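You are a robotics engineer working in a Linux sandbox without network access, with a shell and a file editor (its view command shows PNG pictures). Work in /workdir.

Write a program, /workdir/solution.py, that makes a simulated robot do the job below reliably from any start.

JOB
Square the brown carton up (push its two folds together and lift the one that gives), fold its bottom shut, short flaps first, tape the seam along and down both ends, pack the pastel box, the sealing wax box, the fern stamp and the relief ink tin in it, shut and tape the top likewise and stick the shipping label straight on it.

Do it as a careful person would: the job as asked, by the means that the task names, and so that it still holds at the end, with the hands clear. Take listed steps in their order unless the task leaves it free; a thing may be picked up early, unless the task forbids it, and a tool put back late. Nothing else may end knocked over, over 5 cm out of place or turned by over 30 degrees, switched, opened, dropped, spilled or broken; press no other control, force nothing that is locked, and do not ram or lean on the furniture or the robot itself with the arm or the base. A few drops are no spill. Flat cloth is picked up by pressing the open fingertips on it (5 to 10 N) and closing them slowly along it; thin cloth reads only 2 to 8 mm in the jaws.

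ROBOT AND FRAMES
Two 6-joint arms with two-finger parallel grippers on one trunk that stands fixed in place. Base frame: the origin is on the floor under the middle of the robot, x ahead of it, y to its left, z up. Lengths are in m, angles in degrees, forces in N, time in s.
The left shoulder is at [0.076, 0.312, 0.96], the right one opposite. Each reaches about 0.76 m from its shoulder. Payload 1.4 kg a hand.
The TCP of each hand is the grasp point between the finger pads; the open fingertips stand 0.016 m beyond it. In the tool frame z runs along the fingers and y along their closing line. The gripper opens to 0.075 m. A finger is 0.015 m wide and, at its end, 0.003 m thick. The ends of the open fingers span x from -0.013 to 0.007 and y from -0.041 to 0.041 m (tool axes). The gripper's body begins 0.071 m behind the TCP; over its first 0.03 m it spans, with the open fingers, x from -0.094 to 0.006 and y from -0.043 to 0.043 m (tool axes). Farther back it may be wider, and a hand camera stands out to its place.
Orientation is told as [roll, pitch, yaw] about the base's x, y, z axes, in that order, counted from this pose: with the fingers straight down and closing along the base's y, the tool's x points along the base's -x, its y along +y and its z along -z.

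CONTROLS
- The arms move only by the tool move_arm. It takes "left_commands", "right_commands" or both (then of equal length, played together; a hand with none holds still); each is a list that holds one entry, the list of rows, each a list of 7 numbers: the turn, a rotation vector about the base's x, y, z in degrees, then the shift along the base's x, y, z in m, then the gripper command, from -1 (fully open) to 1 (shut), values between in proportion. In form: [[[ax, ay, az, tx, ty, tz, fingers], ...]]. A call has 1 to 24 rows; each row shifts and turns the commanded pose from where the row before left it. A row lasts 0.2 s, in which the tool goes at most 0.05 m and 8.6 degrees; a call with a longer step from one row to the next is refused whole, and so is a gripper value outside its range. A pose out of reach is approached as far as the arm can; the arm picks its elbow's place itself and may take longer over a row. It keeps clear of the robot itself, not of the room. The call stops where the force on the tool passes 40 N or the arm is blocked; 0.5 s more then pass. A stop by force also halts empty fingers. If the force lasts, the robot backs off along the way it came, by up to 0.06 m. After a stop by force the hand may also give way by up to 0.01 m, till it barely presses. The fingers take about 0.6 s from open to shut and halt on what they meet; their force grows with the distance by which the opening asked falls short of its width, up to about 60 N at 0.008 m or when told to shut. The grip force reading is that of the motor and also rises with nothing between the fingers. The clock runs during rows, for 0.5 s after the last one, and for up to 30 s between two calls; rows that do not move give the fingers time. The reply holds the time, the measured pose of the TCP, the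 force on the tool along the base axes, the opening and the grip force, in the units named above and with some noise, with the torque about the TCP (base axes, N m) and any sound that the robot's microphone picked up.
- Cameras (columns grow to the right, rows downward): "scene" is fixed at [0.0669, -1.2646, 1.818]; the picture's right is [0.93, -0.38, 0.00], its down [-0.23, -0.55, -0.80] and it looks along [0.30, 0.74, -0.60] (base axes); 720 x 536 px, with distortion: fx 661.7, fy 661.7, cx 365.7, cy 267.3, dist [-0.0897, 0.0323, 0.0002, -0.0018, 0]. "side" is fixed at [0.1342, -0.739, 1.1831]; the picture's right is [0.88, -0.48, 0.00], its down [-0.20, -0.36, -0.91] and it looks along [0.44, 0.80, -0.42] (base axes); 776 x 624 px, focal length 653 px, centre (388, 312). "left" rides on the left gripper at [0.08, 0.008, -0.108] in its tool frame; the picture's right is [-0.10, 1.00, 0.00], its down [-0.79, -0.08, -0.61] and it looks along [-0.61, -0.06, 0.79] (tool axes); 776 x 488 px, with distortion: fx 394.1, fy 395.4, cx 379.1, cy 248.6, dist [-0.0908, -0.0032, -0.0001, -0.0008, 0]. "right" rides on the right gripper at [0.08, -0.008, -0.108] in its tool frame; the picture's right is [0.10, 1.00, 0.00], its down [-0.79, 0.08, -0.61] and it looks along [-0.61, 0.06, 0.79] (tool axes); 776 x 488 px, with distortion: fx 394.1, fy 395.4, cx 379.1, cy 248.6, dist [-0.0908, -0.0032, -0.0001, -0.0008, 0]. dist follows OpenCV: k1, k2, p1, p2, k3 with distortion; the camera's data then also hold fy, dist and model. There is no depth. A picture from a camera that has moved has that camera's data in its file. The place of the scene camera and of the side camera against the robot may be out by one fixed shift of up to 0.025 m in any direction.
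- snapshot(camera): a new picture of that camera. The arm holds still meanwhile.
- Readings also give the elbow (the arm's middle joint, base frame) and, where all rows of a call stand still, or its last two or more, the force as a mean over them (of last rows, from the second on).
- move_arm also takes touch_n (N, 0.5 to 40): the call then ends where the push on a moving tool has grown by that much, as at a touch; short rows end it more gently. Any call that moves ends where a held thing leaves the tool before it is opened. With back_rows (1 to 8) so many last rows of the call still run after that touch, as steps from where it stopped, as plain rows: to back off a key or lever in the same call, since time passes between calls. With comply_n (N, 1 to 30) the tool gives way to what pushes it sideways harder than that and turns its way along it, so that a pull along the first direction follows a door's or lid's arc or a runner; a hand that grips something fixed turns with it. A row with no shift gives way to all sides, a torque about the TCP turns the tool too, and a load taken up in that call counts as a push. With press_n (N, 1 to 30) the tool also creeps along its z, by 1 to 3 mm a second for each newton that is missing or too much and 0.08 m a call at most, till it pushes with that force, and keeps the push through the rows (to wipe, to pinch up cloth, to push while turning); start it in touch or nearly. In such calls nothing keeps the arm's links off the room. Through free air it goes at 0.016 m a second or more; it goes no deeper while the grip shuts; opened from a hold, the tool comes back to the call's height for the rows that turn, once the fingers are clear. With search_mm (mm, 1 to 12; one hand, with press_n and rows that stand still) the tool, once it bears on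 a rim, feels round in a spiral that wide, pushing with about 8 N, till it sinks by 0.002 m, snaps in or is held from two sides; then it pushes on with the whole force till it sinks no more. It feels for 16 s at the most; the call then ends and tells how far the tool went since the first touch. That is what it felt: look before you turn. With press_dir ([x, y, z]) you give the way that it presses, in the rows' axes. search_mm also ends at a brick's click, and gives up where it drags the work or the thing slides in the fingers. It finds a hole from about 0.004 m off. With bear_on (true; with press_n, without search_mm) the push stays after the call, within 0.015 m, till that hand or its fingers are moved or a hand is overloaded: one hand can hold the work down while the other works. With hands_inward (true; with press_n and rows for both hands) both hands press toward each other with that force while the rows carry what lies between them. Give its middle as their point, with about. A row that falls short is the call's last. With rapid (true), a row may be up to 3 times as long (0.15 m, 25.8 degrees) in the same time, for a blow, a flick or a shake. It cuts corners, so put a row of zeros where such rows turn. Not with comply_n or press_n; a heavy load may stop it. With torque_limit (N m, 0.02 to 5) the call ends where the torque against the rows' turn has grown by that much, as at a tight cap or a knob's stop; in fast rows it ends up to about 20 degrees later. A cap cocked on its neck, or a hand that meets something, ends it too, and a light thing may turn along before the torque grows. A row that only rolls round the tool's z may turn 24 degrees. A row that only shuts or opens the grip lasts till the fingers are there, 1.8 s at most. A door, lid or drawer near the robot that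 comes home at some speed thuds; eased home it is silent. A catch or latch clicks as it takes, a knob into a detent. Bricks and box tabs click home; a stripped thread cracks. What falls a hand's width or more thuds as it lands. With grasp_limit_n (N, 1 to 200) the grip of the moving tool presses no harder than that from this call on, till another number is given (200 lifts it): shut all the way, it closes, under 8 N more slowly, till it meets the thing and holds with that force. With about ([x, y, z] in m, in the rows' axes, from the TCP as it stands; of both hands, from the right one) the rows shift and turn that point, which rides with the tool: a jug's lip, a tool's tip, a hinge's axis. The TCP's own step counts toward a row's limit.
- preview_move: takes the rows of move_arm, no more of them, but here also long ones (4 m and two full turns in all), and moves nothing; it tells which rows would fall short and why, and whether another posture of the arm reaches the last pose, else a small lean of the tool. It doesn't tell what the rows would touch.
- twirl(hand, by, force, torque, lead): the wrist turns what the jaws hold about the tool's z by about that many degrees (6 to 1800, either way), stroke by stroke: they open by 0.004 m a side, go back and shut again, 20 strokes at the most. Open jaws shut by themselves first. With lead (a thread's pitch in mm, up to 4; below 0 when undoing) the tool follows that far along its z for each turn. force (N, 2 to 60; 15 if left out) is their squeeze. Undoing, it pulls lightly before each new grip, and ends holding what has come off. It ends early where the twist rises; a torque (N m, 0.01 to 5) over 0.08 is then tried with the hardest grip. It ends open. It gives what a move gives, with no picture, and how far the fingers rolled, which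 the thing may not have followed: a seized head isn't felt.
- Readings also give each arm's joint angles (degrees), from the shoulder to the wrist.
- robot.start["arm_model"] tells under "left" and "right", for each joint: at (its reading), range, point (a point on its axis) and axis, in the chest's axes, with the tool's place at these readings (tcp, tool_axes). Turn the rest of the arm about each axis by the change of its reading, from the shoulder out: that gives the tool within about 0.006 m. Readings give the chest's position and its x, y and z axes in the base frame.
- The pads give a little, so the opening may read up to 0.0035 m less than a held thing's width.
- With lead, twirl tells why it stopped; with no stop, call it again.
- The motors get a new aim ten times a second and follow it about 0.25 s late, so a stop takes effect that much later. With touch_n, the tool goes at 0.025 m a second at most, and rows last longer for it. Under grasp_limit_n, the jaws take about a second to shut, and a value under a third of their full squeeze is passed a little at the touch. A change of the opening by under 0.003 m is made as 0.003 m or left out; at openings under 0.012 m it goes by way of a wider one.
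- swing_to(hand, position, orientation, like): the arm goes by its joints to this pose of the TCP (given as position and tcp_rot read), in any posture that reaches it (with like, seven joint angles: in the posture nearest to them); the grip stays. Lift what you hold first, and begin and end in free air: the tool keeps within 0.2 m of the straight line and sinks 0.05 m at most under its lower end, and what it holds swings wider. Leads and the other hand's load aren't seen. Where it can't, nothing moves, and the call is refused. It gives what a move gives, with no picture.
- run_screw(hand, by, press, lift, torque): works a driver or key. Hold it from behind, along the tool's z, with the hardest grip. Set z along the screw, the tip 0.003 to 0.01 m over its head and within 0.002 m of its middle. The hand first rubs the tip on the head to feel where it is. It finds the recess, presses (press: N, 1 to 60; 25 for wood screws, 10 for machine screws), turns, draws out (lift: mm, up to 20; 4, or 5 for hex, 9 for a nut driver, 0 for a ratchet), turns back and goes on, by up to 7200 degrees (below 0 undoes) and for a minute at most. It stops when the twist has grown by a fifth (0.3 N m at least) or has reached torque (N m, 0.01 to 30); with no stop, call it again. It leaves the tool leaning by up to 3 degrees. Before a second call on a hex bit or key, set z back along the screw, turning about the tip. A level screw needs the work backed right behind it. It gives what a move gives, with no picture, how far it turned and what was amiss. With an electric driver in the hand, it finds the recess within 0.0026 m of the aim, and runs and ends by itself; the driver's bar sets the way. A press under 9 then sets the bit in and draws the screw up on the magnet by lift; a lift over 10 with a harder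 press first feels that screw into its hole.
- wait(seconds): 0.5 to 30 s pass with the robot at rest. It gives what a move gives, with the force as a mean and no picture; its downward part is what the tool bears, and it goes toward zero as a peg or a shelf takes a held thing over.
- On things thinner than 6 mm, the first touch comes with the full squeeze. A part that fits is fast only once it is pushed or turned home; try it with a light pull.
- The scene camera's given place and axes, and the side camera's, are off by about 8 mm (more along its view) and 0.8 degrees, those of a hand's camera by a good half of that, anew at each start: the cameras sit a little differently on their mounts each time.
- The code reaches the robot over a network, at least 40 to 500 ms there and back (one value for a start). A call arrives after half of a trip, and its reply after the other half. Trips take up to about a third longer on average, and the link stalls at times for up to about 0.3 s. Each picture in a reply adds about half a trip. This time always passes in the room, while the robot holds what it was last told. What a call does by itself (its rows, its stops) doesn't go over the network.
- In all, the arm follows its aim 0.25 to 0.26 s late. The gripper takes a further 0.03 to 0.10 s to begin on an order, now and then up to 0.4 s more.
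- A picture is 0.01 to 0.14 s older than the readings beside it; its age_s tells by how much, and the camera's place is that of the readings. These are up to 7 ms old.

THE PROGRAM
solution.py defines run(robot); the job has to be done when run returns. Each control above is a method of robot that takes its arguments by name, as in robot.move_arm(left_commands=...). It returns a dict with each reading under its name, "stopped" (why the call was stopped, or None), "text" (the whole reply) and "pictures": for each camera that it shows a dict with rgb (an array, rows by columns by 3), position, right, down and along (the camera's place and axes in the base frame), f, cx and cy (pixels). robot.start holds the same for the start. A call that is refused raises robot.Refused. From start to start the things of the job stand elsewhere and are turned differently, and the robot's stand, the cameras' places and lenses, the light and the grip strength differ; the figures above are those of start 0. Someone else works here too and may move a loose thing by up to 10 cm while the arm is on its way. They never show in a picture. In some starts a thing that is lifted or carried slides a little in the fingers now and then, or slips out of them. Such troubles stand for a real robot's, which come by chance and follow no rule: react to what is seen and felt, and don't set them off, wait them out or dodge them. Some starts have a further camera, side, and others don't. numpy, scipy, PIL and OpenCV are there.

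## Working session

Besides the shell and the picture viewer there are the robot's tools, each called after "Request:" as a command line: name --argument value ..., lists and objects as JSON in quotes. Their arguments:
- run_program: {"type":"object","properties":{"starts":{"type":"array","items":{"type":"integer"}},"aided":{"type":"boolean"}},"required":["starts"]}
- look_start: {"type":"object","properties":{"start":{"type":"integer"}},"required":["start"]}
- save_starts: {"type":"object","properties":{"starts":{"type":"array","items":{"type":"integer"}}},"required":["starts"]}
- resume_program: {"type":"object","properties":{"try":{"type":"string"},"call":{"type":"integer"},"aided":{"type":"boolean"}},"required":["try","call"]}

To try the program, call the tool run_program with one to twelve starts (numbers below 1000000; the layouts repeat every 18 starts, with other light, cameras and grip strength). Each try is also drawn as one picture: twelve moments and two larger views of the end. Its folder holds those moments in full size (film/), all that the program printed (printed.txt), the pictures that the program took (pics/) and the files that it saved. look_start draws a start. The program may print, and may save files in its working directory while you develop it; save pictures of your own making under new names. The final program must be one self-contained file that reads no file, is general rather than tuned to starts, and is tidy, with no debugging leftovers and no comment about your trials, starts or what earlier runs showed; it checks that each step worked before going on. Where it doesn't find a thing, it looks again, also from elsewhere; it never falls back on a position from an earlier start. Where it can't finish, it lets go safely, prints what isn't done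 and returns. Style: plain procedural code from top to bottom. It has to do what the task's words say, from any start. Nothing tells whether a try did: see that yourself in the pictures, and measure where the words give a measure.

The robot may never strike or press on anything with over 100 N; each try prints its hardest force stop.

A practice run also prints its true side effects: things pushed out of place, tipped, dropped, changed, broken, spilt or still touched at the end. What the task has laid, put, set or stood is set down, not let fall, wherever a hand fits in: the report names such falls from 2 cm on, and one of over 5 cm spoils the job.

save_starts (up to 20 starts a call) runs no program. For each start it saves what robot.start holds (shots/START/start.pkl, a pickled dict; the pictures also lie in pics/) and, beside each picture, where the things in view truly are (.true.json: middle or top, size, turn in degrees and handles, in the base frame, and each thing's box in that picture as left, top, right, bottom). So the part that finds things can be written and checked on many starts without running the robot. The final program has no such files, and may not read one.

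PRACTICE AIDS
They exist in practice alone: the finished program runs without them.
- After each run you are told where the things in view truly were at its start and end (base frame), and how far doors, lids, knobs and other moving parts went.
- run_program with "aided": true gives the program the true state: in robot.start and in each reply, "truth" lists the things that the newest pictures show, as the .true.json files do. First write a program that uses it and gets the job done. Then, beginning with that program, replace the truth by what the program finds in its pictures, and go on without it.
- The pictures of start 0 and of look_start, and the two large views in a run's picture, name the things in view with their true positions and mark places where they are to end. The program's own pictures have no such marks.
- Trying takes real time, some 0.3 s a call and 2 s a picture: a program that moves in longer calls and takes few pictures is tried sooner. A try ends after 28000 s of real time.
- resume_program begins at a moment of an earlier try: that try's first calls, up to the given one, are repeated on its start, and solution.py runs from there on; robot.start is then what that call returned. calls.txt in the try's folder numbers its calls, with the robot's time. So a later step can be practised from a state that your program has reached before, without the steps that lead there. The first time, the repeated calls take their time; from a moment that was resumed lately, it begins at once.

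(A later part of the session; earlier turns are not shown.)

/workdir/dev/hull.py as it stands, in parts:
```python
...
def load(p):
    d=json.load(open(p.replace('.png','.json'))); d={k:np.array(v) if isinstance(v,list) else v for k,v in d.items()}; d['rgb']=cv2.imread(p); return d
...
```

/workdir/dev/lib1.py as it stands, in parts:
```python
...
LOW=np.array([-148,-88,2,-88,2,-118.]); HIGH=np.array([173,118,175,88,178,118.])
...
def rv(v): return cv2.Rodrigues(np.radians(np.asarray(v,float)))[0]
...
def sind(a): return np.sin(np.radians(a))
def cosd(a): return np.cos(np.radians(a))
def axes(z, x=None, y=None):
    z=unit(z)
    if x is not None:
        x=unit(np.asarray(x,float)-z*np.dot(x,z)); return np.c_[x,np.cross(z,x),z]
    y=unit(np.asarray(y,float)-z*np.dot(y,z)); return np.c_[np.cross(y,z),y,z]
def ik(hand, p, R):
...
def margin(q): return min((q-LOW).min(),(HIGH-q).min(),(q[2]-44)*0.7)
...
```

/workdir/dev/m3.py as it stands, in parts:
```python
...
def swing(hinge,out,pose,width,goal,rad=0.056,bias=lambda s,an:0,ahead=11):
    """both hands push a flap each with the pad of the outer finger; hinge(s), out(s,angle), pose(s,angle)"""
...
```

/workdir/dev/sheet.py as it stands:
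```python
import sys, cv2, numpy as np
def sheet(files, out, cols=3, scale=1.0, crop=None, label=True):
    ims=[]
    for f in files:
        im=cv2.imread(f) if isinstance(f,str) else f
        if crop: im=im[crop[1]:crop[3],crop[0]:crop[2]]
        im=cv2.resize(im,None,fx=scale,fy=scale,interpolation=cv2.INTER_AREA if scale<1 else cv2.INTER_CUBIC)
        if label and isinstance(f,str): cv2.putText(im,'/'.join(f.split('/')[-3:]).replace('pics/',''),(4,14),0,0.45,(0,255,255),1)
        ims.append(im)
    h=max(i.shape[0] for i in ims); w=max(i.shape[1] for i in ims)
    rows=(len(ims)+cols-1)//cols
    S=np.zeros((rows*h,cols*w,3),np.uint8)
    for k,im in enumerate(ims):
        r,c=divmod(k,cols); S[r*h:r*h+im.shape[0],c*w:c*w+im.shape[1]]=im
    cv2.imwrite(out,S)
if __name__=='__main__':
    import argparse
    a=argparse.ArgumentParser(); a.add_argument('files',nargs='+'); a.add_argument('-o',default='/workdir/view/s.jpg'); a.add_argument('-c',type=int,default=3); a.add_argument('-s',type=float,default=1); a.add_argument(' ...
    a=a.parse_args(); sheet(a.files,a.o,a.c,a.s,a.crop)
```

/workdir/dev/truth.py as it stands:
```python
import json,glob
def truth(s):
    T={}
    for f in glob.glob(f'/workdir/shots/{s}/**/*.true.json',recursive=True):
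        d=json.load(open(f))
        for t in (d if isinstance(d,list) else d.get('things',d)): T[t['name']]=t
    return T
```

```bash
cd /workdir; dev/lg | tail -n +8; dev/pics "" 0.6 3
```

```text
t141.5 L e0,0,-1/0 F3,-1,0 R e-6,2,-5/2 F-2,1,0 th=88 bb=8 fb=5 lb=86 rb=84 c 475,-30,842 u -19,-98,0 est 5,8 3,2
t143.2 L e-5,1,-1/2 F4,-2,-2 R e4,-3,-3/1 F-4,0,1 th=88 bb=12 fb=9 lb=86 rb=84 c 475,-32,842 u -22,-98,0 est 10,14 5,4
t144.6 L e-5,1,-1/2 F6,-3,-3 R e4,-4,-4/1 F-5,1,0 th=88 bb=17 fb=11 lb=86 rb=84 c 477,-33,842 u -23,-97,0 est 15,22 7,5
t146.0 L e-4,0,0/1 F8,-3,-4 R e7,-5,-3/2 F-6,1,-1 th=89 bb=20 bt=2 fb=17 lb=86 rb=84 c 478,-34,841 u -24,-97,0 est 22,25 9,6
t147.5 L e1,-1,1/1 F8,-3,-6 R e6,-5,-2/2 F-7,2,-2 th=90 bb=24 bt=2 fb=30 lb=86 rb=84 c 479,-34,841 u -26,-97,0 est 34,31 10,7
t148.8 L e1,-1,2/1 F7,-3,-7 R e-2,-4,-5/1 F-6,3,-4 th=90 bb=39 fb=42 lb=86 rb=86 c 480,-34,841 u -28,-96,0 est 44,47 10,7
t150.5 L e0,0,-5/1 F5,-1,-9 R e3,-3,-2/1 F-3,1,-5 th=90 bb=60 bt=2 fb=68 lb=88 rb=88 c 481,-34,841 u -29,-96,0 est 67,65 10,6
t152.2 L e-2,2,-1/1 F1,-1,-9 R e2,-2,0/0 F-1,1,-5 th=90 bb=78 fb=90 lb=90 rb=90 c 479,-34,841 u -29,-96,0 est 85,82 9,5
t154.0 L e-14,-3,4/4 F3,-2,-10 R e11,-7,-1/3 F-2,0,-5 th=90 bb=79 bt=8 fb=90 ft=-2 lb=90 rb=90 c 487,-36,841 u -29,-96,0
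t157.3 L e4,3,2/1 F0,-1,-8 R e0,-3,-6/1 F-1,0,-8 th=90 bb=90 bt=3 fb=90 ft=3 lb=90 rb=90 c 481,-34,841 u -29,-96,0
t159.5 R e0,-1,-2/0 F-1,-1,1 th=90 bb=90 bt=3 fb=90 ft=3 lb=90 rb=90 c 481,-34,841 u -29,-96,0
```

View /workdir/view/b.jpg

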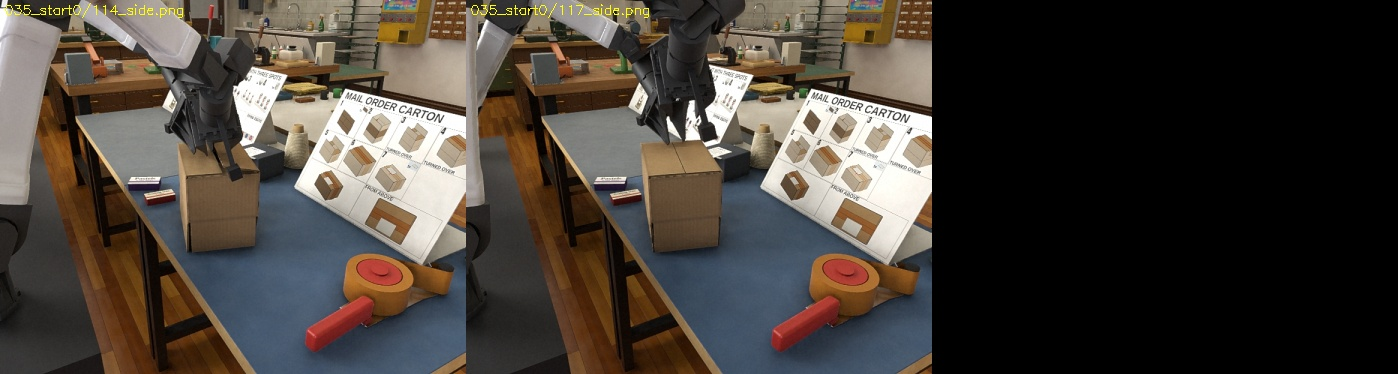

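```bash
cd /workdir
tail -3 runs/035_start0/calls.txt; cat dev/e5.py; python3 - <<'E'
import sys; sys.path.insert(0,'dev')
from truth import truth
for k,t in truth(0).items():
    if 'tape' in k or 'gun' in k or 'feeder' in k: print({a:b for a,b in t.items() if a!='box'})
E
ls view
```

```text
88 157.3 s move_arm
89 159.5 s move_arm
90 160.0 s snapshot
def exp_carton(ll,lr):
    c=T('brown carton'); a=np.radians(c['yaw']); u=np.array([np.cos(a),np.sin(a),0]); v=np.cross(Z,u); o=np.array(c['centre']); o[2]=0.72
    A=o-0.105*u; B=o+0.105*u; C=o+0.245*u
    RL=best('left',[(A,rv(u*f)@axes(-Z*cosd(ll)+u*sind(ll),y=-u)) for f in range(10,40,5)])[1]
    RR=best('right',[(C,rv(u*f)@axes(-Z*cosd(lr)-u*sind(lr),y=-u)) for f in range(10,40,5)])[1]
    for h in g.load: g.load[h]=(0,np.zeros(3),np.array([0,0,0.01]))
    pl=tip(A-0.025*u,RL); pr=tip(C+0.025*u,RR)
    go(left=(pl+0.10*Z,RL),right=(pr+0.10*Z,RR),grip={'left':1,'right':1})
    go(left=(pl+0.025*Z,RL),right=(pr+0.025*Z,RR),step=0.025)
    go(left=(pl-0.008*Z,RL,-3*Z),right=(pr-0.008*Z,RR,-3*Z),step=0.007)
    dl=meas('left')[0][2]-pl[2]; dr=meas('right')[0][2]-pr[2]
    pl=tip(A+0.005*u+(dl-0.004)*Z,RL); pr=tip(C-0.005*u+(dr-0.004)*Z,RR)
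    go(left=(pl,RL,3*u),right=(pr,RR,-3*u),step=0.005); angles()
    for f in (8,14,20,26,32):
        go(left=(pl,RL,f*u),right=(pr,RR,-f*u),n=4); angles()
        if T('brown carton right wall')['now']>8: break
    snap('left','right','scene')
    p0=pr
    for th in (2,4,7,10,16,25,45,70,90,105):
        t=np.radians(th); P=p0+0.138*(np.cos(t)-1)*u+0.138*np.sin(t)*Z
        if T('brown carton right wall')['now']>8: f=3
        elif th>16: f=0
        go(left=(pl,RL,f*u),right=(P,RR,-f*u),step=0.006); angles()
        if f==0: return
        if th in (45,105): snap('scene')
    snap('side','left','right','scene')
    go(right=(P+0.09*u,RR),step=0.015); angles()
    g.r=g.robot.wait(seconds=3); angles()
    go(left=(pl+0.03*Z-0.04*u,RL)); angles(); snap('scene','side')
def exp_gun():
    go(right=([0.40,-0.45,0.93],rpy([0,0,0])),left=([0.35,0.3,0.95],rpy([0,0,0]))); snap('right')
    c=T('red tape gun'); a=np.radians(c['yaw']); gx=np.array([np.cos(a),np.sin(a),0]); gy=np.cross(Z,gx); H=np.array(c['handles'][0])
    al=60; R=axes(gx*cosd(al)-Z*sind(al),y=gy); p=H+0.025*gx-0.008*Z
    go(right=(p-0.07*R[:,2],R))
    go(right=(p,R),step=0.015)
    go(grip={'right':1},pad=4)
    Gm=np.c_[gx,gy,Z]; Rrel=Gm.T@R
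    roller=H+0.235*gx-0.032*gy; prel=Gm.T@(p-roller)
    g.load['right']=(4.5,R.T@(H+0.11*gx+0.015*gy-p),R.T@(roller-p))
    go(right=(p+0.15*Z,R),step=0.02); snap('right')
    def gun(P,phi,F=(0,0,0)):
        x=np.array([cosd(phi),0,-sind(phi)]); y=np.array([sind(phi),0,cosd(phi)]); M=np.c_[x,y,np.cross(x,y)]
        return np.array(P)+M@prel, M@Rrel, F
    def rol():
        p,R=meas('right'); log('     roller',p+R@g.load['right'][2],T('red tape gun')['centre'],T('red tape gun')['tilt'],T('brown carton')['centre'],T('brown carton')['yaw'],T('brown carton')['tilt'])
    P=np.array([0.60,-0.18,0.732+0.0125])
    go(right=gun(P+0.12*Z,50),joint=True)
    RL=axes([0.15,-0.55,-1],x=[0,1,0]); pl=tip([0.53,-0.08,0.73],RL)
    go(left=(pl+0.06*Z,RL),joint=True); go(left=(pl,RL,-12*Z),step=0.015)
    go(right=gun(P+0.03*Z,50),step=0.02); rol()
    go(right=gun(P,50,-8*Z),step=0.01); rol(); snap('left')
    for dx in (0.03,0.06,0.09):
        go(right=gun(P-dx*X,50,-8*Z),step=0.01); rol()
    snap('left','scene')
    for dz in (0.02,0.05):
        go(right=gun(P+dz*Z-0.11*X,50),step=0.01); rol()
    snap('left','scene')
    for phi in (70,85,95):
        go(right=gun(P+0.05*Z-0.13*X,phi),step=0.01); rol(); snap('left')
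    go(right=gun(P+0.08*Z-0.19*X,95),step=0.01); rol(); snap('left','scene')
    go(right=gun(P+0.14*Z-0.19*X,80),step=0.01); rol(); snap('left','scene')
def run(robot):
    begin(robot)
    if g.no==12: exp_gun()
    else: exp_carton(*{10:(20,20),28:(10,30),46:(30,10)}[g.no])
a.png
a1.png
a2.png
a3.png
b.jpg
b.png
c.jpg
fric.npy
layouts.jpg
```

```bash
cd /workdir; python3 - <<'E'
import json,glob
for s in range(18):
  for f in sorted(glob.glob(f'shots/{s}/pics/*.true.json')):
    d=json.load(open(f)); it=d if isinstance(d,list) else d.get('things',d)
    x=[t for t in it if 'tape' in t['name']]
    if x: print(s,[{k:v for k,v in t.items() if k not in('box','name','tilt','foot_top_z')} for t in x]); break
E
ls runs/*start12*/pics | head -40
```

```text
runs/005_start12/pics:
000_left.json
000_left.png
000_right.json
000_right.png
000_scene.json
000_scene.png
000_side.json
000_side.png

runs/006_start12/pics:
000_left.json
000_left.png
000_right.json
000_right.png
000_scene.json
000_scene.png
000_side.json
000_side.png
002_right.json
002_right.png
009_right.json
009_right.png
017_left.json
017_left.png
021_left.json
021_left.png
023_scene.json
023_scene.png
026_left.json
026_left.png
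027_scene.json
027_scene.png
029_left.json
029_left.png
032_left.json
032_left.png
034_left.json
034_left.png
037_left.json
```

```bash
cd /workdir; python3 dev/sheet.py runs/006_start12/pics/002_right.png runs/006_start12/pics/017_left.png runs/006_start12/pics/029_left.png runs/006_start12/pics/034_left.png -c 2 -s 0.9 -o view/b.jpg; grep -h "tape gun" -r runs/006_start12/pics/*.json runs/006_start12/*.txt | head -2 | cut -c1-300; python3 - <<'E'
import pickle
for e in pickle.load(open('/workdir/runs/035_start0/hist.pkl','rb'))[-1:]:
    print([t['name'] for t in e[0]['truth']]); print(e[3]['seen'].keys())
E
```

```text
['brown carton', 'pastel box', 'brown carton inside', 'sealing wax box', 'relief ink tin', 'shipping label', 'brown carton left bottom flap', 'brown carton left wall', 'brown carton back bottom flap', 'brown carton front bottom flap', 'brown carton right bottom flap', 'brown carton back wall', 'brown carton left top flap', 'brown carton right wall', 'brown carton back top flap', 'brown carton front top flap']
dict_keys(['brown carton', 'pastel box', 'brown carton inside', 'sealing wax box', 'relief ink tin', 'shipping label', 'brown carton front bottom flap', 'brown carton back bottom flap', 'brown carton right bottom flap', 'brown carton left bottom flap', 'brown carton back wall', 'brown carton right wall', 'brown carton left wall', 'brown carton front top flap', 'brown carton back top flap', 'brown carton left top flap'])
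```

View /workdir/view/b.jpg

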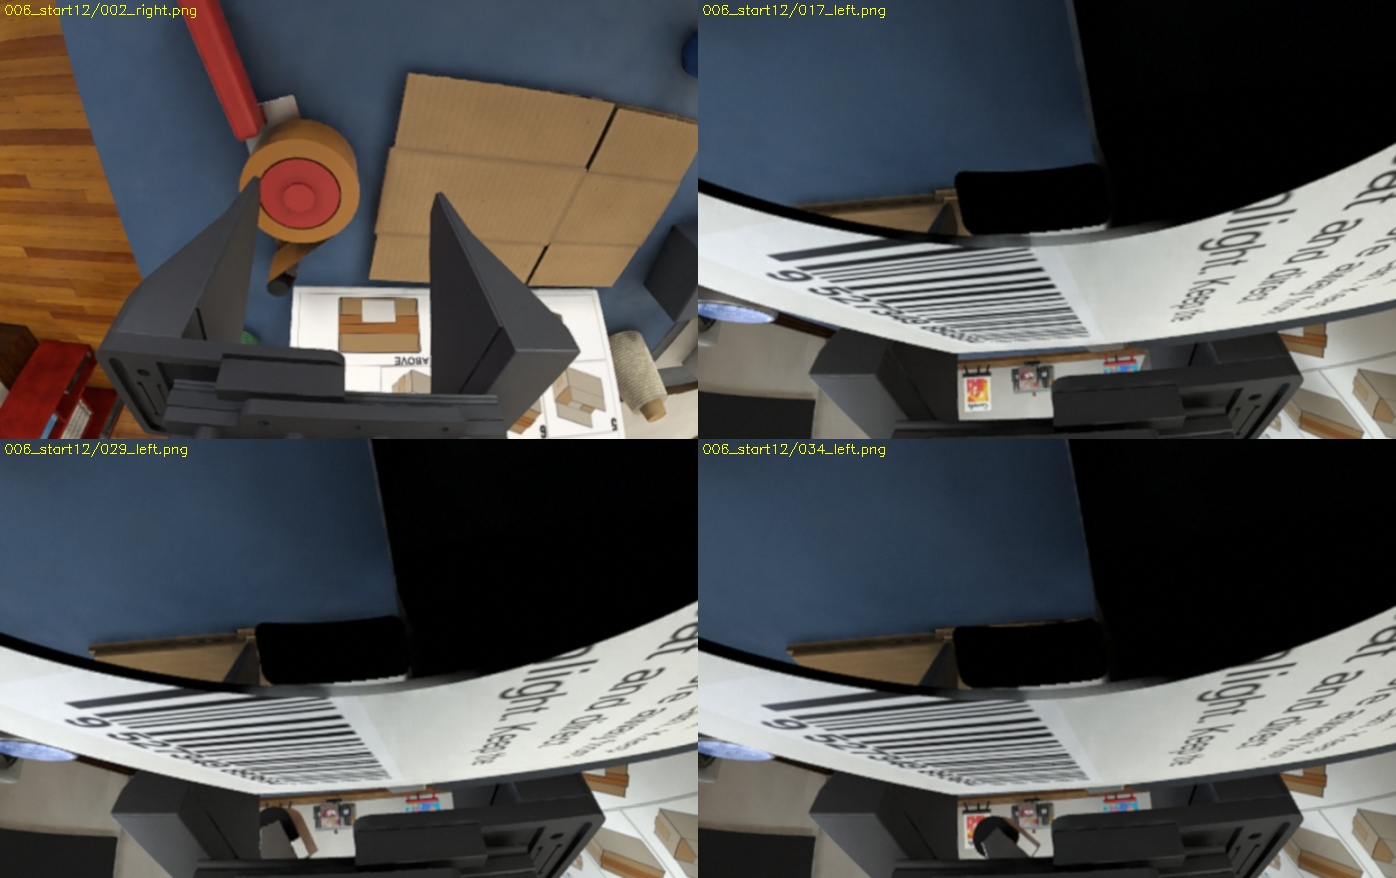

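```bash
cd /workdir; python3 - <<'E'
import cv2,numpy as np
a=cv2.imread('runs/035_start0/pics/117_side.png')[400:600,490:776]; a=cv2.resize(a,None,fx=3,fy=3,interpolation=cv2.INTER_CUBIC)
b=cv2.imread('runs/006_start12/pics/002_right.png')[120:340,240:420]; b=cv2.resize(b,(491,600),interpolation=cv2.INTER_CUBIC)
cv2.imwrite('view/b.jpg',np.hstack([a,b]))
E
```

```text
(no output)
```

View /workdir/view/b.jpg

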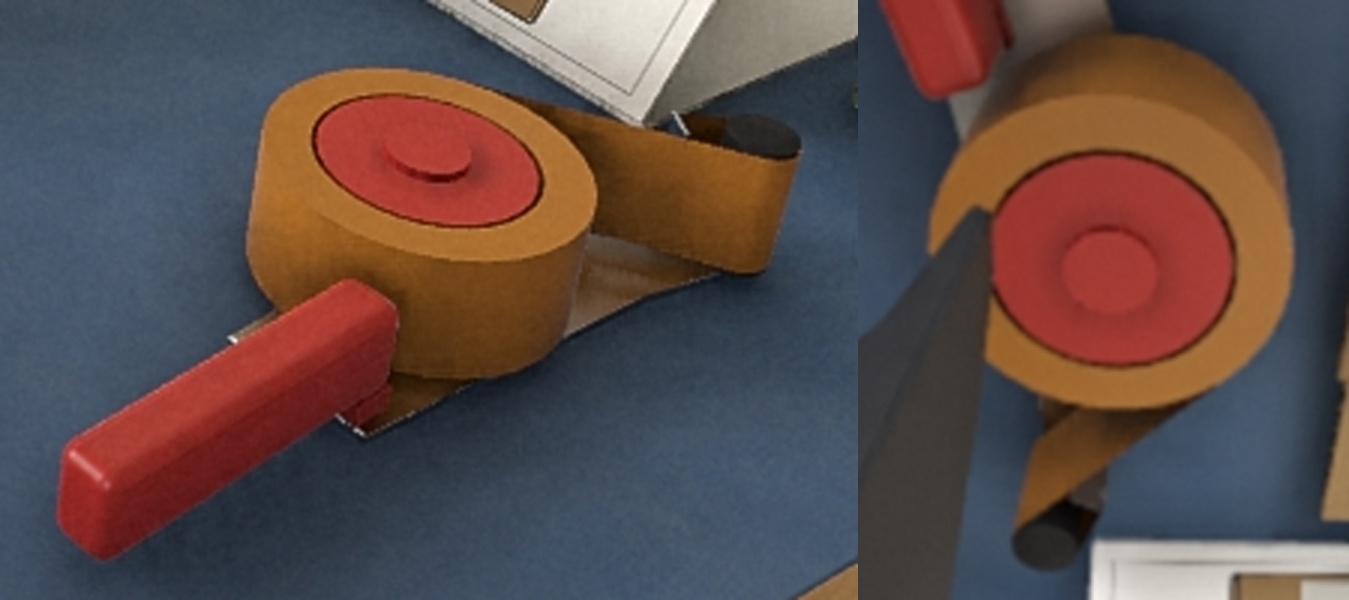

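```bash
cd /workdir; cat > /tmp/t1.py <<'E'
exec(open('/workdir/dev/lib1.py').read())
def gunpose(P,a,phi,al,hx=0.09):
    gx=a*cosd(phi)-Z*sind(phi); gy=-a*sind(phi)-Z*cosd(phi); M=np.c_[gx,gy,np.cross(gx,gy)]
    return P+M@[hx-0.295,0.032,-0.008+0.0],M@axes(X*cosd(al)-Z*sind(al),y=Y)
for cx,cy,psi in ((.481,-.034,-17),(.47,-.05,0),(.47,-.2,0),(.5,-.2,10),(.47,-.15,20)):
  c=np.array([cx,cy,0.841]); a=rv(Z*psi)@Y
  for al in (40,60):
    print((cx,cy,psi),al)
    for nm,P in (('Rwall',c-0.12*a),('Redge',c-0.11*a+0.065*Z),('mid',c+0.065*Z),('Ledge',c+0.11*a+0.065*Z),('Lwall',c+0.12*a)):
        print('   ',nm,' '.join(f'{min(99,max(-9,margin(ik("right",*gunpose(P,a,phi,al))))):3.0f}' for phi in range(20,161,10)))
print('          ',' '.join(f'{p:3d}' for p in range(20,161,10)))
E
python3 /tmp/t1.py
```

```text
(0.481, -0.034, -17) 40
    Rwall  -9  -9  -9  -9  -9  -9  -9  -9  -9  -9  -8  -9  -9  -9  -9
    Redge  -7  -9  -9  -9  -9  -9  -9  -9  -9  -9  -9  -9  -9  -9  -9
    mid   8   0  -5  -8  -9  -9  -9  -8  -9  -9  -9  -9  -9  -9  -9
    Ledge  14   8   4   1  -1  -2  -2  -9  -9  -9  -9  -9  -9  -9  -9
    Lwall  10   9   4   1  -1  -1  -1  -9  -9  -9  -9  -9  -9  -9  -9
(0.481, -0.034, -17) 60
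    Rwall  -9  -3  -9  -9  -9  -9  -9  -9  -9  -9  -9  -9  -9  -9  -9
    Redge  -2  -2  -9  -9  -9  -9  -9  -9  -9  -9  -9  -9  -9  -9  -9
    mid   8   5  -1  -6  -9  -9  -9  -9  -9  -9  -9  -9  -9  -9  -9
    Ledge  15  10   5   0  -3  -6  -7  -8  -9  -9  -9  -9  -9  -9  -9
    Lwall   4  10   5   1  -3  -5  -7  -8  -9  -9  -9  -9  -9  -9  -9
(0.47, -0.05, 0) 40
    Rwall  -9  -9  -9  -9  -9  -9  -9  -9  -9  -9  -9  -9  -9  -9  -9
    Redge  -9  -9  -9  -9  -9  -9  -9  -9  -9  -9  -9  -9  -9  -9  -9
    mid  -8  -9  -9  -9  -9  -9  -9  -9  -9  -9  -9  -9  -9  -9  -9
    Ledge   4  -5  -9  -9  -9  -9  -9  -9  -9  -9  -9  -9  -9  -9  -9
    Lwall   5  -4  -9  -9  -9  -9  -9  -9  -9  -9  -9  -9  -9  -9  -9
(0.47, -0.05, 0) 60
    Rwall  -2  -9  -9  -9  -9  -9  -9  -9  -9  -9  -9  -9  -9  -9  -9
    Redge  -2  -9  -9  -9  -9  -9  -9  -9  -9  -9  -9  -9  -9  -9  -9
    mid   5  -5  -9  -9  -9  -9  -9  -9  -9  -9  -9  -9  -9  -9  -9
    Ledge  10   2  -6  -9  -9  -9  -9  -9  -9  -9  -9  -9  -9  -9  -9
    Lwall  -2   2  -5  -9  -9  -9  -9  -9  -9  -9  -9  -9  -9  -9  -9
(0.47, -0.2, 0) 40
    Rwall  -9  -9  -9  -9  -9  -9  -9  -9  -9  -9  -9  -9  -9  -9  -9
    Redge  -9  -9  -9  -9  -9  -9  -9  -9  -9  -9  -9  -9  -9  -9  -9
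    mid  -9  -9  -9  -9  -9  -9  -9  -9  -9  -9  -9  -9  -9  -9  -9
    Ledge  -9  -9  -9  -9  -9  -9  -9  -9  -9  -9  -9  -9  -9  -9  -9
    Lwall  -9  -9  -9  -9  -9  -9  -9  -9  -9  -9  -9  -9  -9  -9  -9
(0.47, -0.2, 0) 60
    Rwall  -9  -9  -9  -9  -9  -9  -9  -9  -9  -9  -9  -9  -9  -9  -9
    Redge  -9  -9  -9  -9  -9  -9  -9  -9  -9  -9  -9  -9  -9  -9  -9
    mid  -5  -9  -9  -9  -9  -9  -9  -9  -9  -9  -9  -9  -9  -9  -9
    Ledge   3  -7  -9  -9  -9  -9  -9  -9  -9  -9  -9  -9  -9  -9  -9
    Lwall  -5  -7  -9  -9  -9  -9  -9  -9  -9  -9  -9  -9  -9  -9  -9
(0.5, -0.2, 10) 40
    Rwall  -9  -9  -9  -9  -9  -9  -9  -9  -9  -9  -9  -9  -9  -9  -9
    Redge  -9  -9  -9  -9  -9  -9  -9  -9  -9  -9  -9  -9  -9  -9  -9
    mid  -9  -9  -9  -9  -9  -9  -9  -9  -9  -9  -9  -9  -9  -9  -9
    Ledge  -9  -9  -9  -9  -9  -9  -9  -9  -9  -9  -9  -9  -9  -9  -9
    Lwall  -9  -9  -9  -9  -9  -9  -9  -9  -9  -9  -9  -9  -9  -9  -9
(0.5, -0.2, 10) 60
    Rwall  -9  -9  -9  -9  -9  -9  -9  -9  -9  -9  -9  -9  -9  -9  -2
    Redge  -9  -9  -9  -9  -9  -9  -9  -9  -9  -9  -9  -9  -9  -9  -2
    mid  -9  -9  -9  -9  -9  -9  -9  -9  -9  -9  -9  -9  -9  -9  -9
    Ledge  -1  -9  -9  -9  -9  -9  -9  -9  -9  -9  -9  -9  -9  -9  -9
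    Lwall  -0  -9  -9  -9  -9  -9  -9  -9  -9  -9  -9  -9  -9  -9  -9
(0.47, -0.15, 20) 40
    Rwall  -9  -9  -9  -9  -9  -9  -9  -9  -9  -9  -9  -9  -9  -9  -9
    Redge  -9  -9  -9  -9  -9  -9  -9  -9  -9  -9  -9  -9  -9  -9  -9
    mid  -9  -9  -9  -9  -9  -9  -9  -9  -9  -9  -9  -9  -9  -9  -9
    Ledge  -9  -9  -9  -9  -9  -9  -9  -9  -9  -9  -9  -9  -9  -9  -9
    Lwall  -9  -9  -9  -9  -9  -9  -9  -9  -9  -9  -9  -9  -9  -9  -9
(0.47, -0.15, 20) 60
    Rwall  -9  -9  -9  -9  -9  -9  -9  -9  -9  -9  -9  -9  -9  -9  -1
    Redge  -9  -9  -9  -9  -9  -9  -9  -9  -9  -9  -9  -9  -9  -9  -1
    mid  -9  -9  -9  -9  -9  -9  -9  -9  -9  -9  -9  -9  -9  -9  -9
    Ledge  -3  -9  -9  -9  -9  -9  -9  -9  -9  -9  -9  -9  -9  -9  -9
    Lwall  -2  -9  -9  -9  -9  -9  -9  -9  -9  -9  -9  -9  -9  -9  -9
            20  30  40  50  60  70  80  90 100 110 120 130 140 150 160
```

```bash
cd /workdir; cat dev/s1.py | head -40; cat > /tmp/t2.py <<'E'
exec(open('/workdir/dev/lib1.py').read())
def ikv(hand,p,R):
    s = 1 if hand=='right' else -1
    W = p - 0.1664*R[...,2] - 0.044*R[...,0] - np.array([0.06, -0.3*s, 0.96])
    az = np.arctan2(W[...,1], W[...,0]); e=np.stack([np.cos(az),np.sin(az),0*az],-1); n=np.stack([-e[...,1],e[...,0],0*az],-1); z=R[...,2]
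    dot=lambda a,b:(a*b).sum(-1)
    sw=np.arcsin(np.clip(dot(z,n),-1,1)); pitch=np.arctan2(-z[...,2],dot(z,e)); cp,sp=np.cos(pitch)[...,None],np.sin(pitch)[...,None]
    u=cp*e-sp*Z; dn=-sp*e-cp*Z; roll=np.arctan2(dot(R[...,1],-dn),dot(R[...,0],dn))
    V=W-0.074*u-0.02*e; r,h=dot(V,e),V[...,2]; d=np.hypot(r,h); a,b=0.264,np.hypot(.245,.06)
    el=np.arccos(np.clip((d*d-a*a-b*b)/(2*a*b),-1,1)); q2=np.arctan2(r,h)-np.arctan2(b*np.sin(el),a+b*np.cos(el)); q3=el+np.arctan2(.06,.245); q4=pitch-q2-(q3-np.pi/2)
    return np.degrees(np.stack([s*az,q2,q3,q4,np.pi/2-s*sw,s*roll],-1))
def marginv(q): return np.minimum(np.minimum((q-LOW).min(-1),(HIGH-q).min(-1)),(q[...,2]-44)*0.7)
E
cat /tmp/t2.py | tail -n +2 > dev/ikv.py; cat > /tmp/t3.py <<'E'
exec(open('/tmp/t2.py').read())
import itertools
phis=np.arange(-30,261,10.)
def table(h,c,a,al,flip,hx=0.09):
    gx=a*cosd(phis)[:,None]-Z*sind(phis)[:,None]; gy=-a*sind(phis)[:,None]-Z*cosd(phis)[:,None]; M=np.stack([gx,gy,np.cross(gx,gy)],-1)
    P=np.array([c-0.12*a,c-0.115*a+0.06*Z,c-0.06*a+0.065*Z,c+0.065*Z,c+0.06*a+0.065*Z,c+0.115*a+0.06*Z,c+0.12*a])
    p=P[:,None]+(M@np.array([hx-0.295,0.032,-0.008]))[None]; R=np.broadcast_to(M@axes(X*cosd(al)-Z*sind(al),y=Y*flip),(7,len(phis),3,3))
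    return marginv(ikv(h,p,R))
delta=np.array([0,45,90,90,90,135,180])
def score(m,n=7):
    ok=(phis[None]>=delta[:,None]-35)&(phis[None]<=delta[:,None]+80); m=np.where(ok,m,-99); best=m[0]; path=[]
    D=np.abs(phis[:,None]-phis[None])<=40
    for i in range(1,n):
        best=np.minimum(m[i],np.where(D,best[None],-99).max(1))
    return best
res=[]
for zc in (0.841,0.775):
  res=[];res2=[]
  for h,al,flip,beta,cx,cy in itertools.product(('right',),(30,45,60,75,90,110),(1,-1),range(0,360,15),(0.40,0.46,0.52,0.58),(-0.3,-0.2,-0.1,0,0.1)):
    m=table(h,np.array([cx,cy,zc]),rv(Z*beta)@X,al,flip); s=score(m); res.append((round(s[(phis>=140)&(phis<=150)].max()),h,al,flip,beta,cx,cy))
    s=score(m,6); res2.append((round(s[phis<=100].max()),h,al,flip,beta,cx,cy))
  print(zc); print(*sorted(res)[::-1][:14],sep='\n'); print('to the far edge only'); print(*sorted(res2)[::-1][:14],sep='\n')
E
python3 /tmp/t3.py
```

```text
import sys; sys.path.insert(0,'/workdir/dev')
from lib1 import *; import itertools
res=[]
Hs=hull(0.04)
def frame(c,psi,k):
    u=rv(Z*psi)@-Y; R=rv(-u*90*k)@np.c_[u,np.cross(Z,u),Z]
    z=0.72+0.122*sind(90*k)+0.0735*cosd(90*k)
    return np.array([c[0],c[1],z])-0.07*R[:,2],R
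for h,fl,a,cs,s,dep in itertools.product(('left','right'),('bb','lb','rb'),range(-60,61,10),(1,-1),(-0.6,-0.3,0,0.3,0.6),(0.012,)):
    c,Rf,half=panels(np.zeros(3),np.eye(3))[fl]
    al=X if fl=='bb' else Z; nn=Z if fl=='bb' else X
    Rt=axes(Y*cosd(a)+al*sind(a),y=cs*nn); pt=c-(0.0356-dep)*Y+s*half[0]*al
    P=pt+Hs@Rt.T
    cl=min(sdf(P,*b).min() for k,b in panels(np.zeros(3),np.eye(3)).items() if k!=fl)
    P0=pt+hull(0)[hull(0)[:,2]<-0.06]@Rt.T; cl=min(cl,sdf(P0,c,Rf,half).min())
    if cl<0.006: continue
    row=[]
    for c0 in ((0.40,-0.15),(0.45,-0.15),(0.52,-0.15)):
        bestm=(-99,)
        for p0,p1 in itertools.product((-20,0,20),(-20,0,20)):
            m=99
            for k in (0,0.33,0.66,1):
                o,R=frame(np.array(c0)*(1-k)+k*np.array([0.42,-0.12]),p0+(p1-p0)*k,k)
                m=min(m,margin(ik(h,o+R@pt,R@Rt)))
                if k==0 and (o+P@R.T)[:,2].min()<0.73: m=-50
            bestm=max(bestm,(round(m),p0,p1))
        row.append(bestm)
    res.append((min(r[0] for r in row),h,fl,a,cs,s,round(cl*1000),row))
res.sort(reverse=True)
for r in res[:30]: print(r)
0.841
(36, 'right', 90, -1, 90, 0.58, -0.3)
(35, 'right', 75, -1, 120, 0.52, -0.1)
(34, 'right', 90, -1, 105, 0.58, -0.2)
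(34, 'right', 75, -1, 105, 0.52, -0.3)
(33, 'right', 75, -1, 135, 0.46, 0)
(32, 'right', 90, -1, 120, 0.58, -0.1)
(32, 'right', 90, -1, 120, 0.4, 0)
(32, 'right', 90, -1, 105, 0.46, -0.1)
(32, 'right', 75, -1, 135, 0.46, -0.1)
(32, 'right', 75, -1, 120, 0.46, -0.2)
(31, 'right', 90, -1, 90, 0.52, -0.3)
(31, 'right', 75, -1, 150, 0.4, 0)
(30, 'right', 90, -1, 120, 0.46, 0)
(30, 'right', 75, -1, 105, 0.58, -0.2)
to the far edge only
(49, 'right', 75, -1, 120, 0.4, -0.1)
(49, 'right', 75, -1, 105, 0.46, -0.2)
(49, 'right', 75, -1, 90, 0.46, -0.3)
(46, 'right', 75, -1, 120, 0.46, -0.1)
(45, 'right', 90, -1, 120, 0.52, -0.1)
(45, 'right', 90, -1, 90, 0.58, -0.3)
(45, 'right', 75, -1, 135, 0.4, 0)
(45, 'right', 75, -1, 105, 0.4, -0.2)
(44, 'right', 90, -1, 135, 0.46, 0)
(43, 'right', 75, -1, 105, 0.52, -0.2)
(43, 'right', 75, -1, 90, 0.52, -0.3)
(43, 'right', 60, -1, 90, 0.4, -0.3)
(42, 'right', 90, -1, 135, 0.4, 0.1)
(42, 'right', 90, -1, 135, 0.4, 0)
0.775
(37, 'right', 75, -1, 135, 0.46, 0)
(36, 'right', 75, -1, 120, 0.52, -0.1)
(32, 'right', 75, -1, 150, 0.4, 0.1)
(32, 'right', 75, -1, 105, 0.58, -0.2)
(30, 'right', 75, -1, 105, 0.52, -0.2)
(29, 'right', 75, -1, 135, 0.4, 0)
(29, 'right', 75, -1, 120, 0.46, -0.1)
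(29, 'right', 75, -1, 105, 0.52, -0.3)
(28, 'right', 90, -1, 135, 0.4, 0.1)
(28, 'right', 75, -1, 135, 0.4, -0.1)
(28, 'right', 75, -1, 105, 0.58, -0.3)
(28, 'right', 75, -1, 105, 0.46, -0.3)
(28, 'right', 75, -1, 90, 0.52, -0.3)
(27, 'right', 90, -1, 135, 0.46, 0.1)
to the far edge only
(52, 'right', 75, -1, 90, 0.52, -0.3)
(50, 'right', 75, -1, 135, 0.4, 0)
(50, 'right', 75, -1, 120, 0.46, -0.1)
(50, 'right', 60, -1, 105, 0.4, -0.2)
(49, 'right', 75, -1, 105, 0.52, -0.2)
(48, 'right', 60, -1, 120, 0.4, -0.1)
(47, 'right', 75, -1, 105, 0.46, -0.1)
(47, 'right', 60, -1, 90, 0.46, -0.3)
(47, 'right', 60, -1, 90, 0.4, -0.3)
(46, 'right', 75, -1, 120, 0.4, 0)
(46, 'right', 60, -1, 105, 0.46, -0.2)
(44, 'right', 75, -1, 105, 0.46, -0.2)
(43, 'right', 75, -1, 90, 0.52, -0.2)
(43, 'right', 75, -1, 75, 0.52, -0.3)
```

```bash
cd /workdir; python3 - <<'E'
s=open('/tmp/t3.py').read().split('res=[]\n')[0]
exec(s)
for h in ('right','left'):
 for flip in ((1,) if h=='right' else (1,-1)):
  res=[];res2=[]
  for al,beta,cx,cy in itertools.product((20,35,50,65,80,100,120),range(0,360,15),(0.40,0.46,0.52,0.58),(-0.3,-0.2,-0.1,0,0.1,0.2)):
    ms=[table(h,np.array([cx,cy,zc]),rv(Z*beta)@X,al,flip) for zc in (0.841,0.775)]
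    res.append((min(round(score(m)[(phis>=140)&(phis<=150)].max()) for m in ms),al,beta,cx,cy))
    res2.append((min(round(score(m,6)[phis<=100].max()) for m in ms),al,beta,cx,cy))
  print(h,flip); print(*sorted(res)[::-1][:24]); print('to the far edge only'); print(*sorted(res2)[::-1][:24])
E
```

```text
right 1
(-19, 35, 135, 0.4, -0.3) (-21, 80, 210, 0.58, 0.2) (-21, 80, 210, 0.52, 0.2) (-21, 80, 210, 0.46, 0.2) (-21, 80, 210, 0.46, 0.1) (-21, 80, 210, 0.4, 0.2) (-21, 80, 210, 0.4, 0.1) (-21, 80, 195, 0.58, 0.1) (-21, 80, 195, 0.58, 0) (-21, 80, 195, 0.52, 0.1) (-21, 80, 195, 0.52, 0) (-21, 80, 195, 0.46, 0) (-21, 80, 180, 0.58, -0.1) (-21, 80, 180, 0.52, -0.1) (-21, 80, 165, 0.58, -0.2) (-21, 80, 75, 0.46, 0.2) (-21, 80, 60, 0.52, 0) (-21, 65, 225, 0.4, 0.2) (-21, 65, 210, 0.58, 0.2) (-21, 65, 210, 0.58, 0.1) (-21, 65, 210, 0.52, 0.2) (-21, 65, 210, 0.52, 0.1) (-21, 65, 210, 0.46, 0.2) (-21, 65, 210, 0.46, 0.1)
to the far edge only
(6, 80, 150, 0.4, -0.3) (3, 80, 45, 0.4, -0.2) (0, 80, 30, 0.4, -0.3) (-2, 80, 165, 0.4, -0.2) (-5, 65, 30, 0.4, -0.3) (-9, 65, 150, 0.4, -0.3) (-9, 65, 45, 0.4, -0.2) (-11, 80, 180, 0.4, -0.1) (-14, 80, 60, 0.4, -0.1) (-14, 65, 165, 0.4, -0.2) (-15, 80, 150, 0.46, -0.3) (-16, 80, 30, 0.52, -0.3) (-16, 80, 30, 0.46, -0.3) (-20, 50, 135, 0.4, -0.3) (-20, 50, 30, 0.4, -0.3) (-21, 120, 210, 0.52, 0.2) (-21, 120, 195, 0.58, 0.2) (-21, 100, 210, 0.58, 0.2) (-21, 100, 210, 0.52, 0.2) (-21, 80, 210, 0.58, 0.2) (-21, 80, 210, 0.52, 0.2) (-21, 80, 210, 0.46, 0.2) (-21, 80, 210, 0.46, 0.1) (-21, 80, 210, 0.4, 0.2)
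left 1
(-16, 65, 105, 0.46, 0.1) (-16, 65, 90, 0.4, 0) (-17, 65, 120, 0.52, 0.2) (-21, 120, 330, 0.58, -0.3) (-21, 120, 330, 0.52, -0.3) (-21, 80, 345, 0.52, -0.1) (-21, 80, 330, 0.52, -0.3) (-21, 80, 330, 0.4, -0.2) (-21, 80, 150, 0.58, 0.2) (-21, 80, 150, 0.52, 0.2) (-21, 80, 135, 0.58, 0.1) (-21, 80, 135, 0.58, 0) (-21, 80, 135, 0.52, 0.1) (-21, 80, 135, 0.46, 0.1) (-21, 80, 120, 0.58, -0.1) (-21, 80, 120, 0.58, -0.2) (-21, 80, 120, 0.58, -0.3) (-21, 80, 120, 0.52, 0) (-21, 80, 120, 0.52, -0.1) (-21, 80, 120, 0.52, -0.2) (-21, 80, 120, 0.46, 0) (-21, 80, 120, 0.46, -0.1) (-21, 80, 120, 0.4, 0) (-21, 80, 105, 0.52, -0.3)
to the far edge only
(-2, 65, 15, 0.4, 0.2) (-3, 80, 135, 0.4, 0.2) (-11, 65, 0, 0.4, 0.1) (-13, 80, 15, 0.4, 0.2) (-14, 80, 15, 0.46, 0.2) (-16, 80, 135, 0.46, 0.2) (-16, 80, 120, 0.4, 0.1) (-17, 80, 0, 0.4, 0.1) (-18, 50, 120, 0.4, 0.2) (-19, 65, 30, 0.52, 0.2) (-19, 65, 15, 0.46, 0.1) (-19, 65, 0, 0.4, 0) (-21, 120, 330, 0.58, -0.3) (-21, 120, 330, 0.52, -0.3) (-21, 120, 105, 0.58, -0.2) (-21, 120, 105, 0.58, -0.3) (-21, 120, 105, 0.52, -0.2) (-21, 120, 105, 0.52, -0.3) (-21, 120, 105, 0.46, -0.3) (-21, 120, 90, 0.4, -0.3) (-21, 100, 120, 0.58, -0.2) (-21, 100, 105, 0.46, -0.3) (-21, 100, 105, 0.4, -0.3) (-21, 80, 345, 0.58, 0)
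left -1
(36, 80, 45, 0.4, -0.1) (32, 80, 60, 0.46, 0) (31, 80, 75, 0.52, 0.2) (31, 80, 75, 0.52, 0.1) (29, 80, 90, 0.58, 0.2) (29, 80, 60, 0.52, 0) (29, 80, 45, 0.4, 0) (28, 80, 75, 0.58, 0.1) (28, 80, 60, 0.46, 0.1) (27, 80, 75, 0.46, 0.2) (27, 65, 60, 0.4, 0) (26, 80, 60, 0.4, 0.1) (26, 65, 75, 0.46, 0.1) (24, 100, 60, 0.58, 0) (24, 80, 90, 0.52, 0.2) (24, 65, 90, 0.52, 0.2) (24, 65, 90, 0.46, 0.2) (24, 65, 60, 0.46, 0) (23, 80, 75, 0.46, 0.1) (23, 80, 60, 0.4, 0) (22, 80, 60, 0.52, 0.1) (22, 65, 105, 0.4, 0.2) (22, 65, 75, 0.52, 0.1) (22, 65, 75, 0.4, 0.1)
to the far edge only
(46, 65, 75, 0.4, 0.2) (45, 80, 45, 0.4, 0) (44, 80, 75, 0.52, 0.2) (44, 80, 60, 0.46, 0.1) (42, 80, 75, 0.46, 0.1) (42, 80, 60, 0.4, 0) (42, 65, 60, 0.4, 0.1) (39, 80, 90, 0.52, 0.2) (39, 80, 75, 0.46, 0.2) (39, 80, 60, 0.46, 0) (39, 65, 75, 0.46, 0.2) (37, 80, 75, 0.52, 0.1) (37, 80, 60, 0.52, 0.1) (37, 80, 45, 0.46, 0) (37, 65, 60, 0.4, 0.2) (36, 80, 60, 0.4, 0.1) (36, 80, 45, 0.4, -0.1) (36, 65, 90, 0.4, 0.2) (35, 80, 60, 0.52, 0.2) (34, 80, 90, 0.46, 0.2) (34, 80, 75, 0.58, 0.2) (34, 65, 75, 0.4, 0.1) (33, 80, 60, 0.52, 0) (33, 65, 90, 0.46, 0.2)
```

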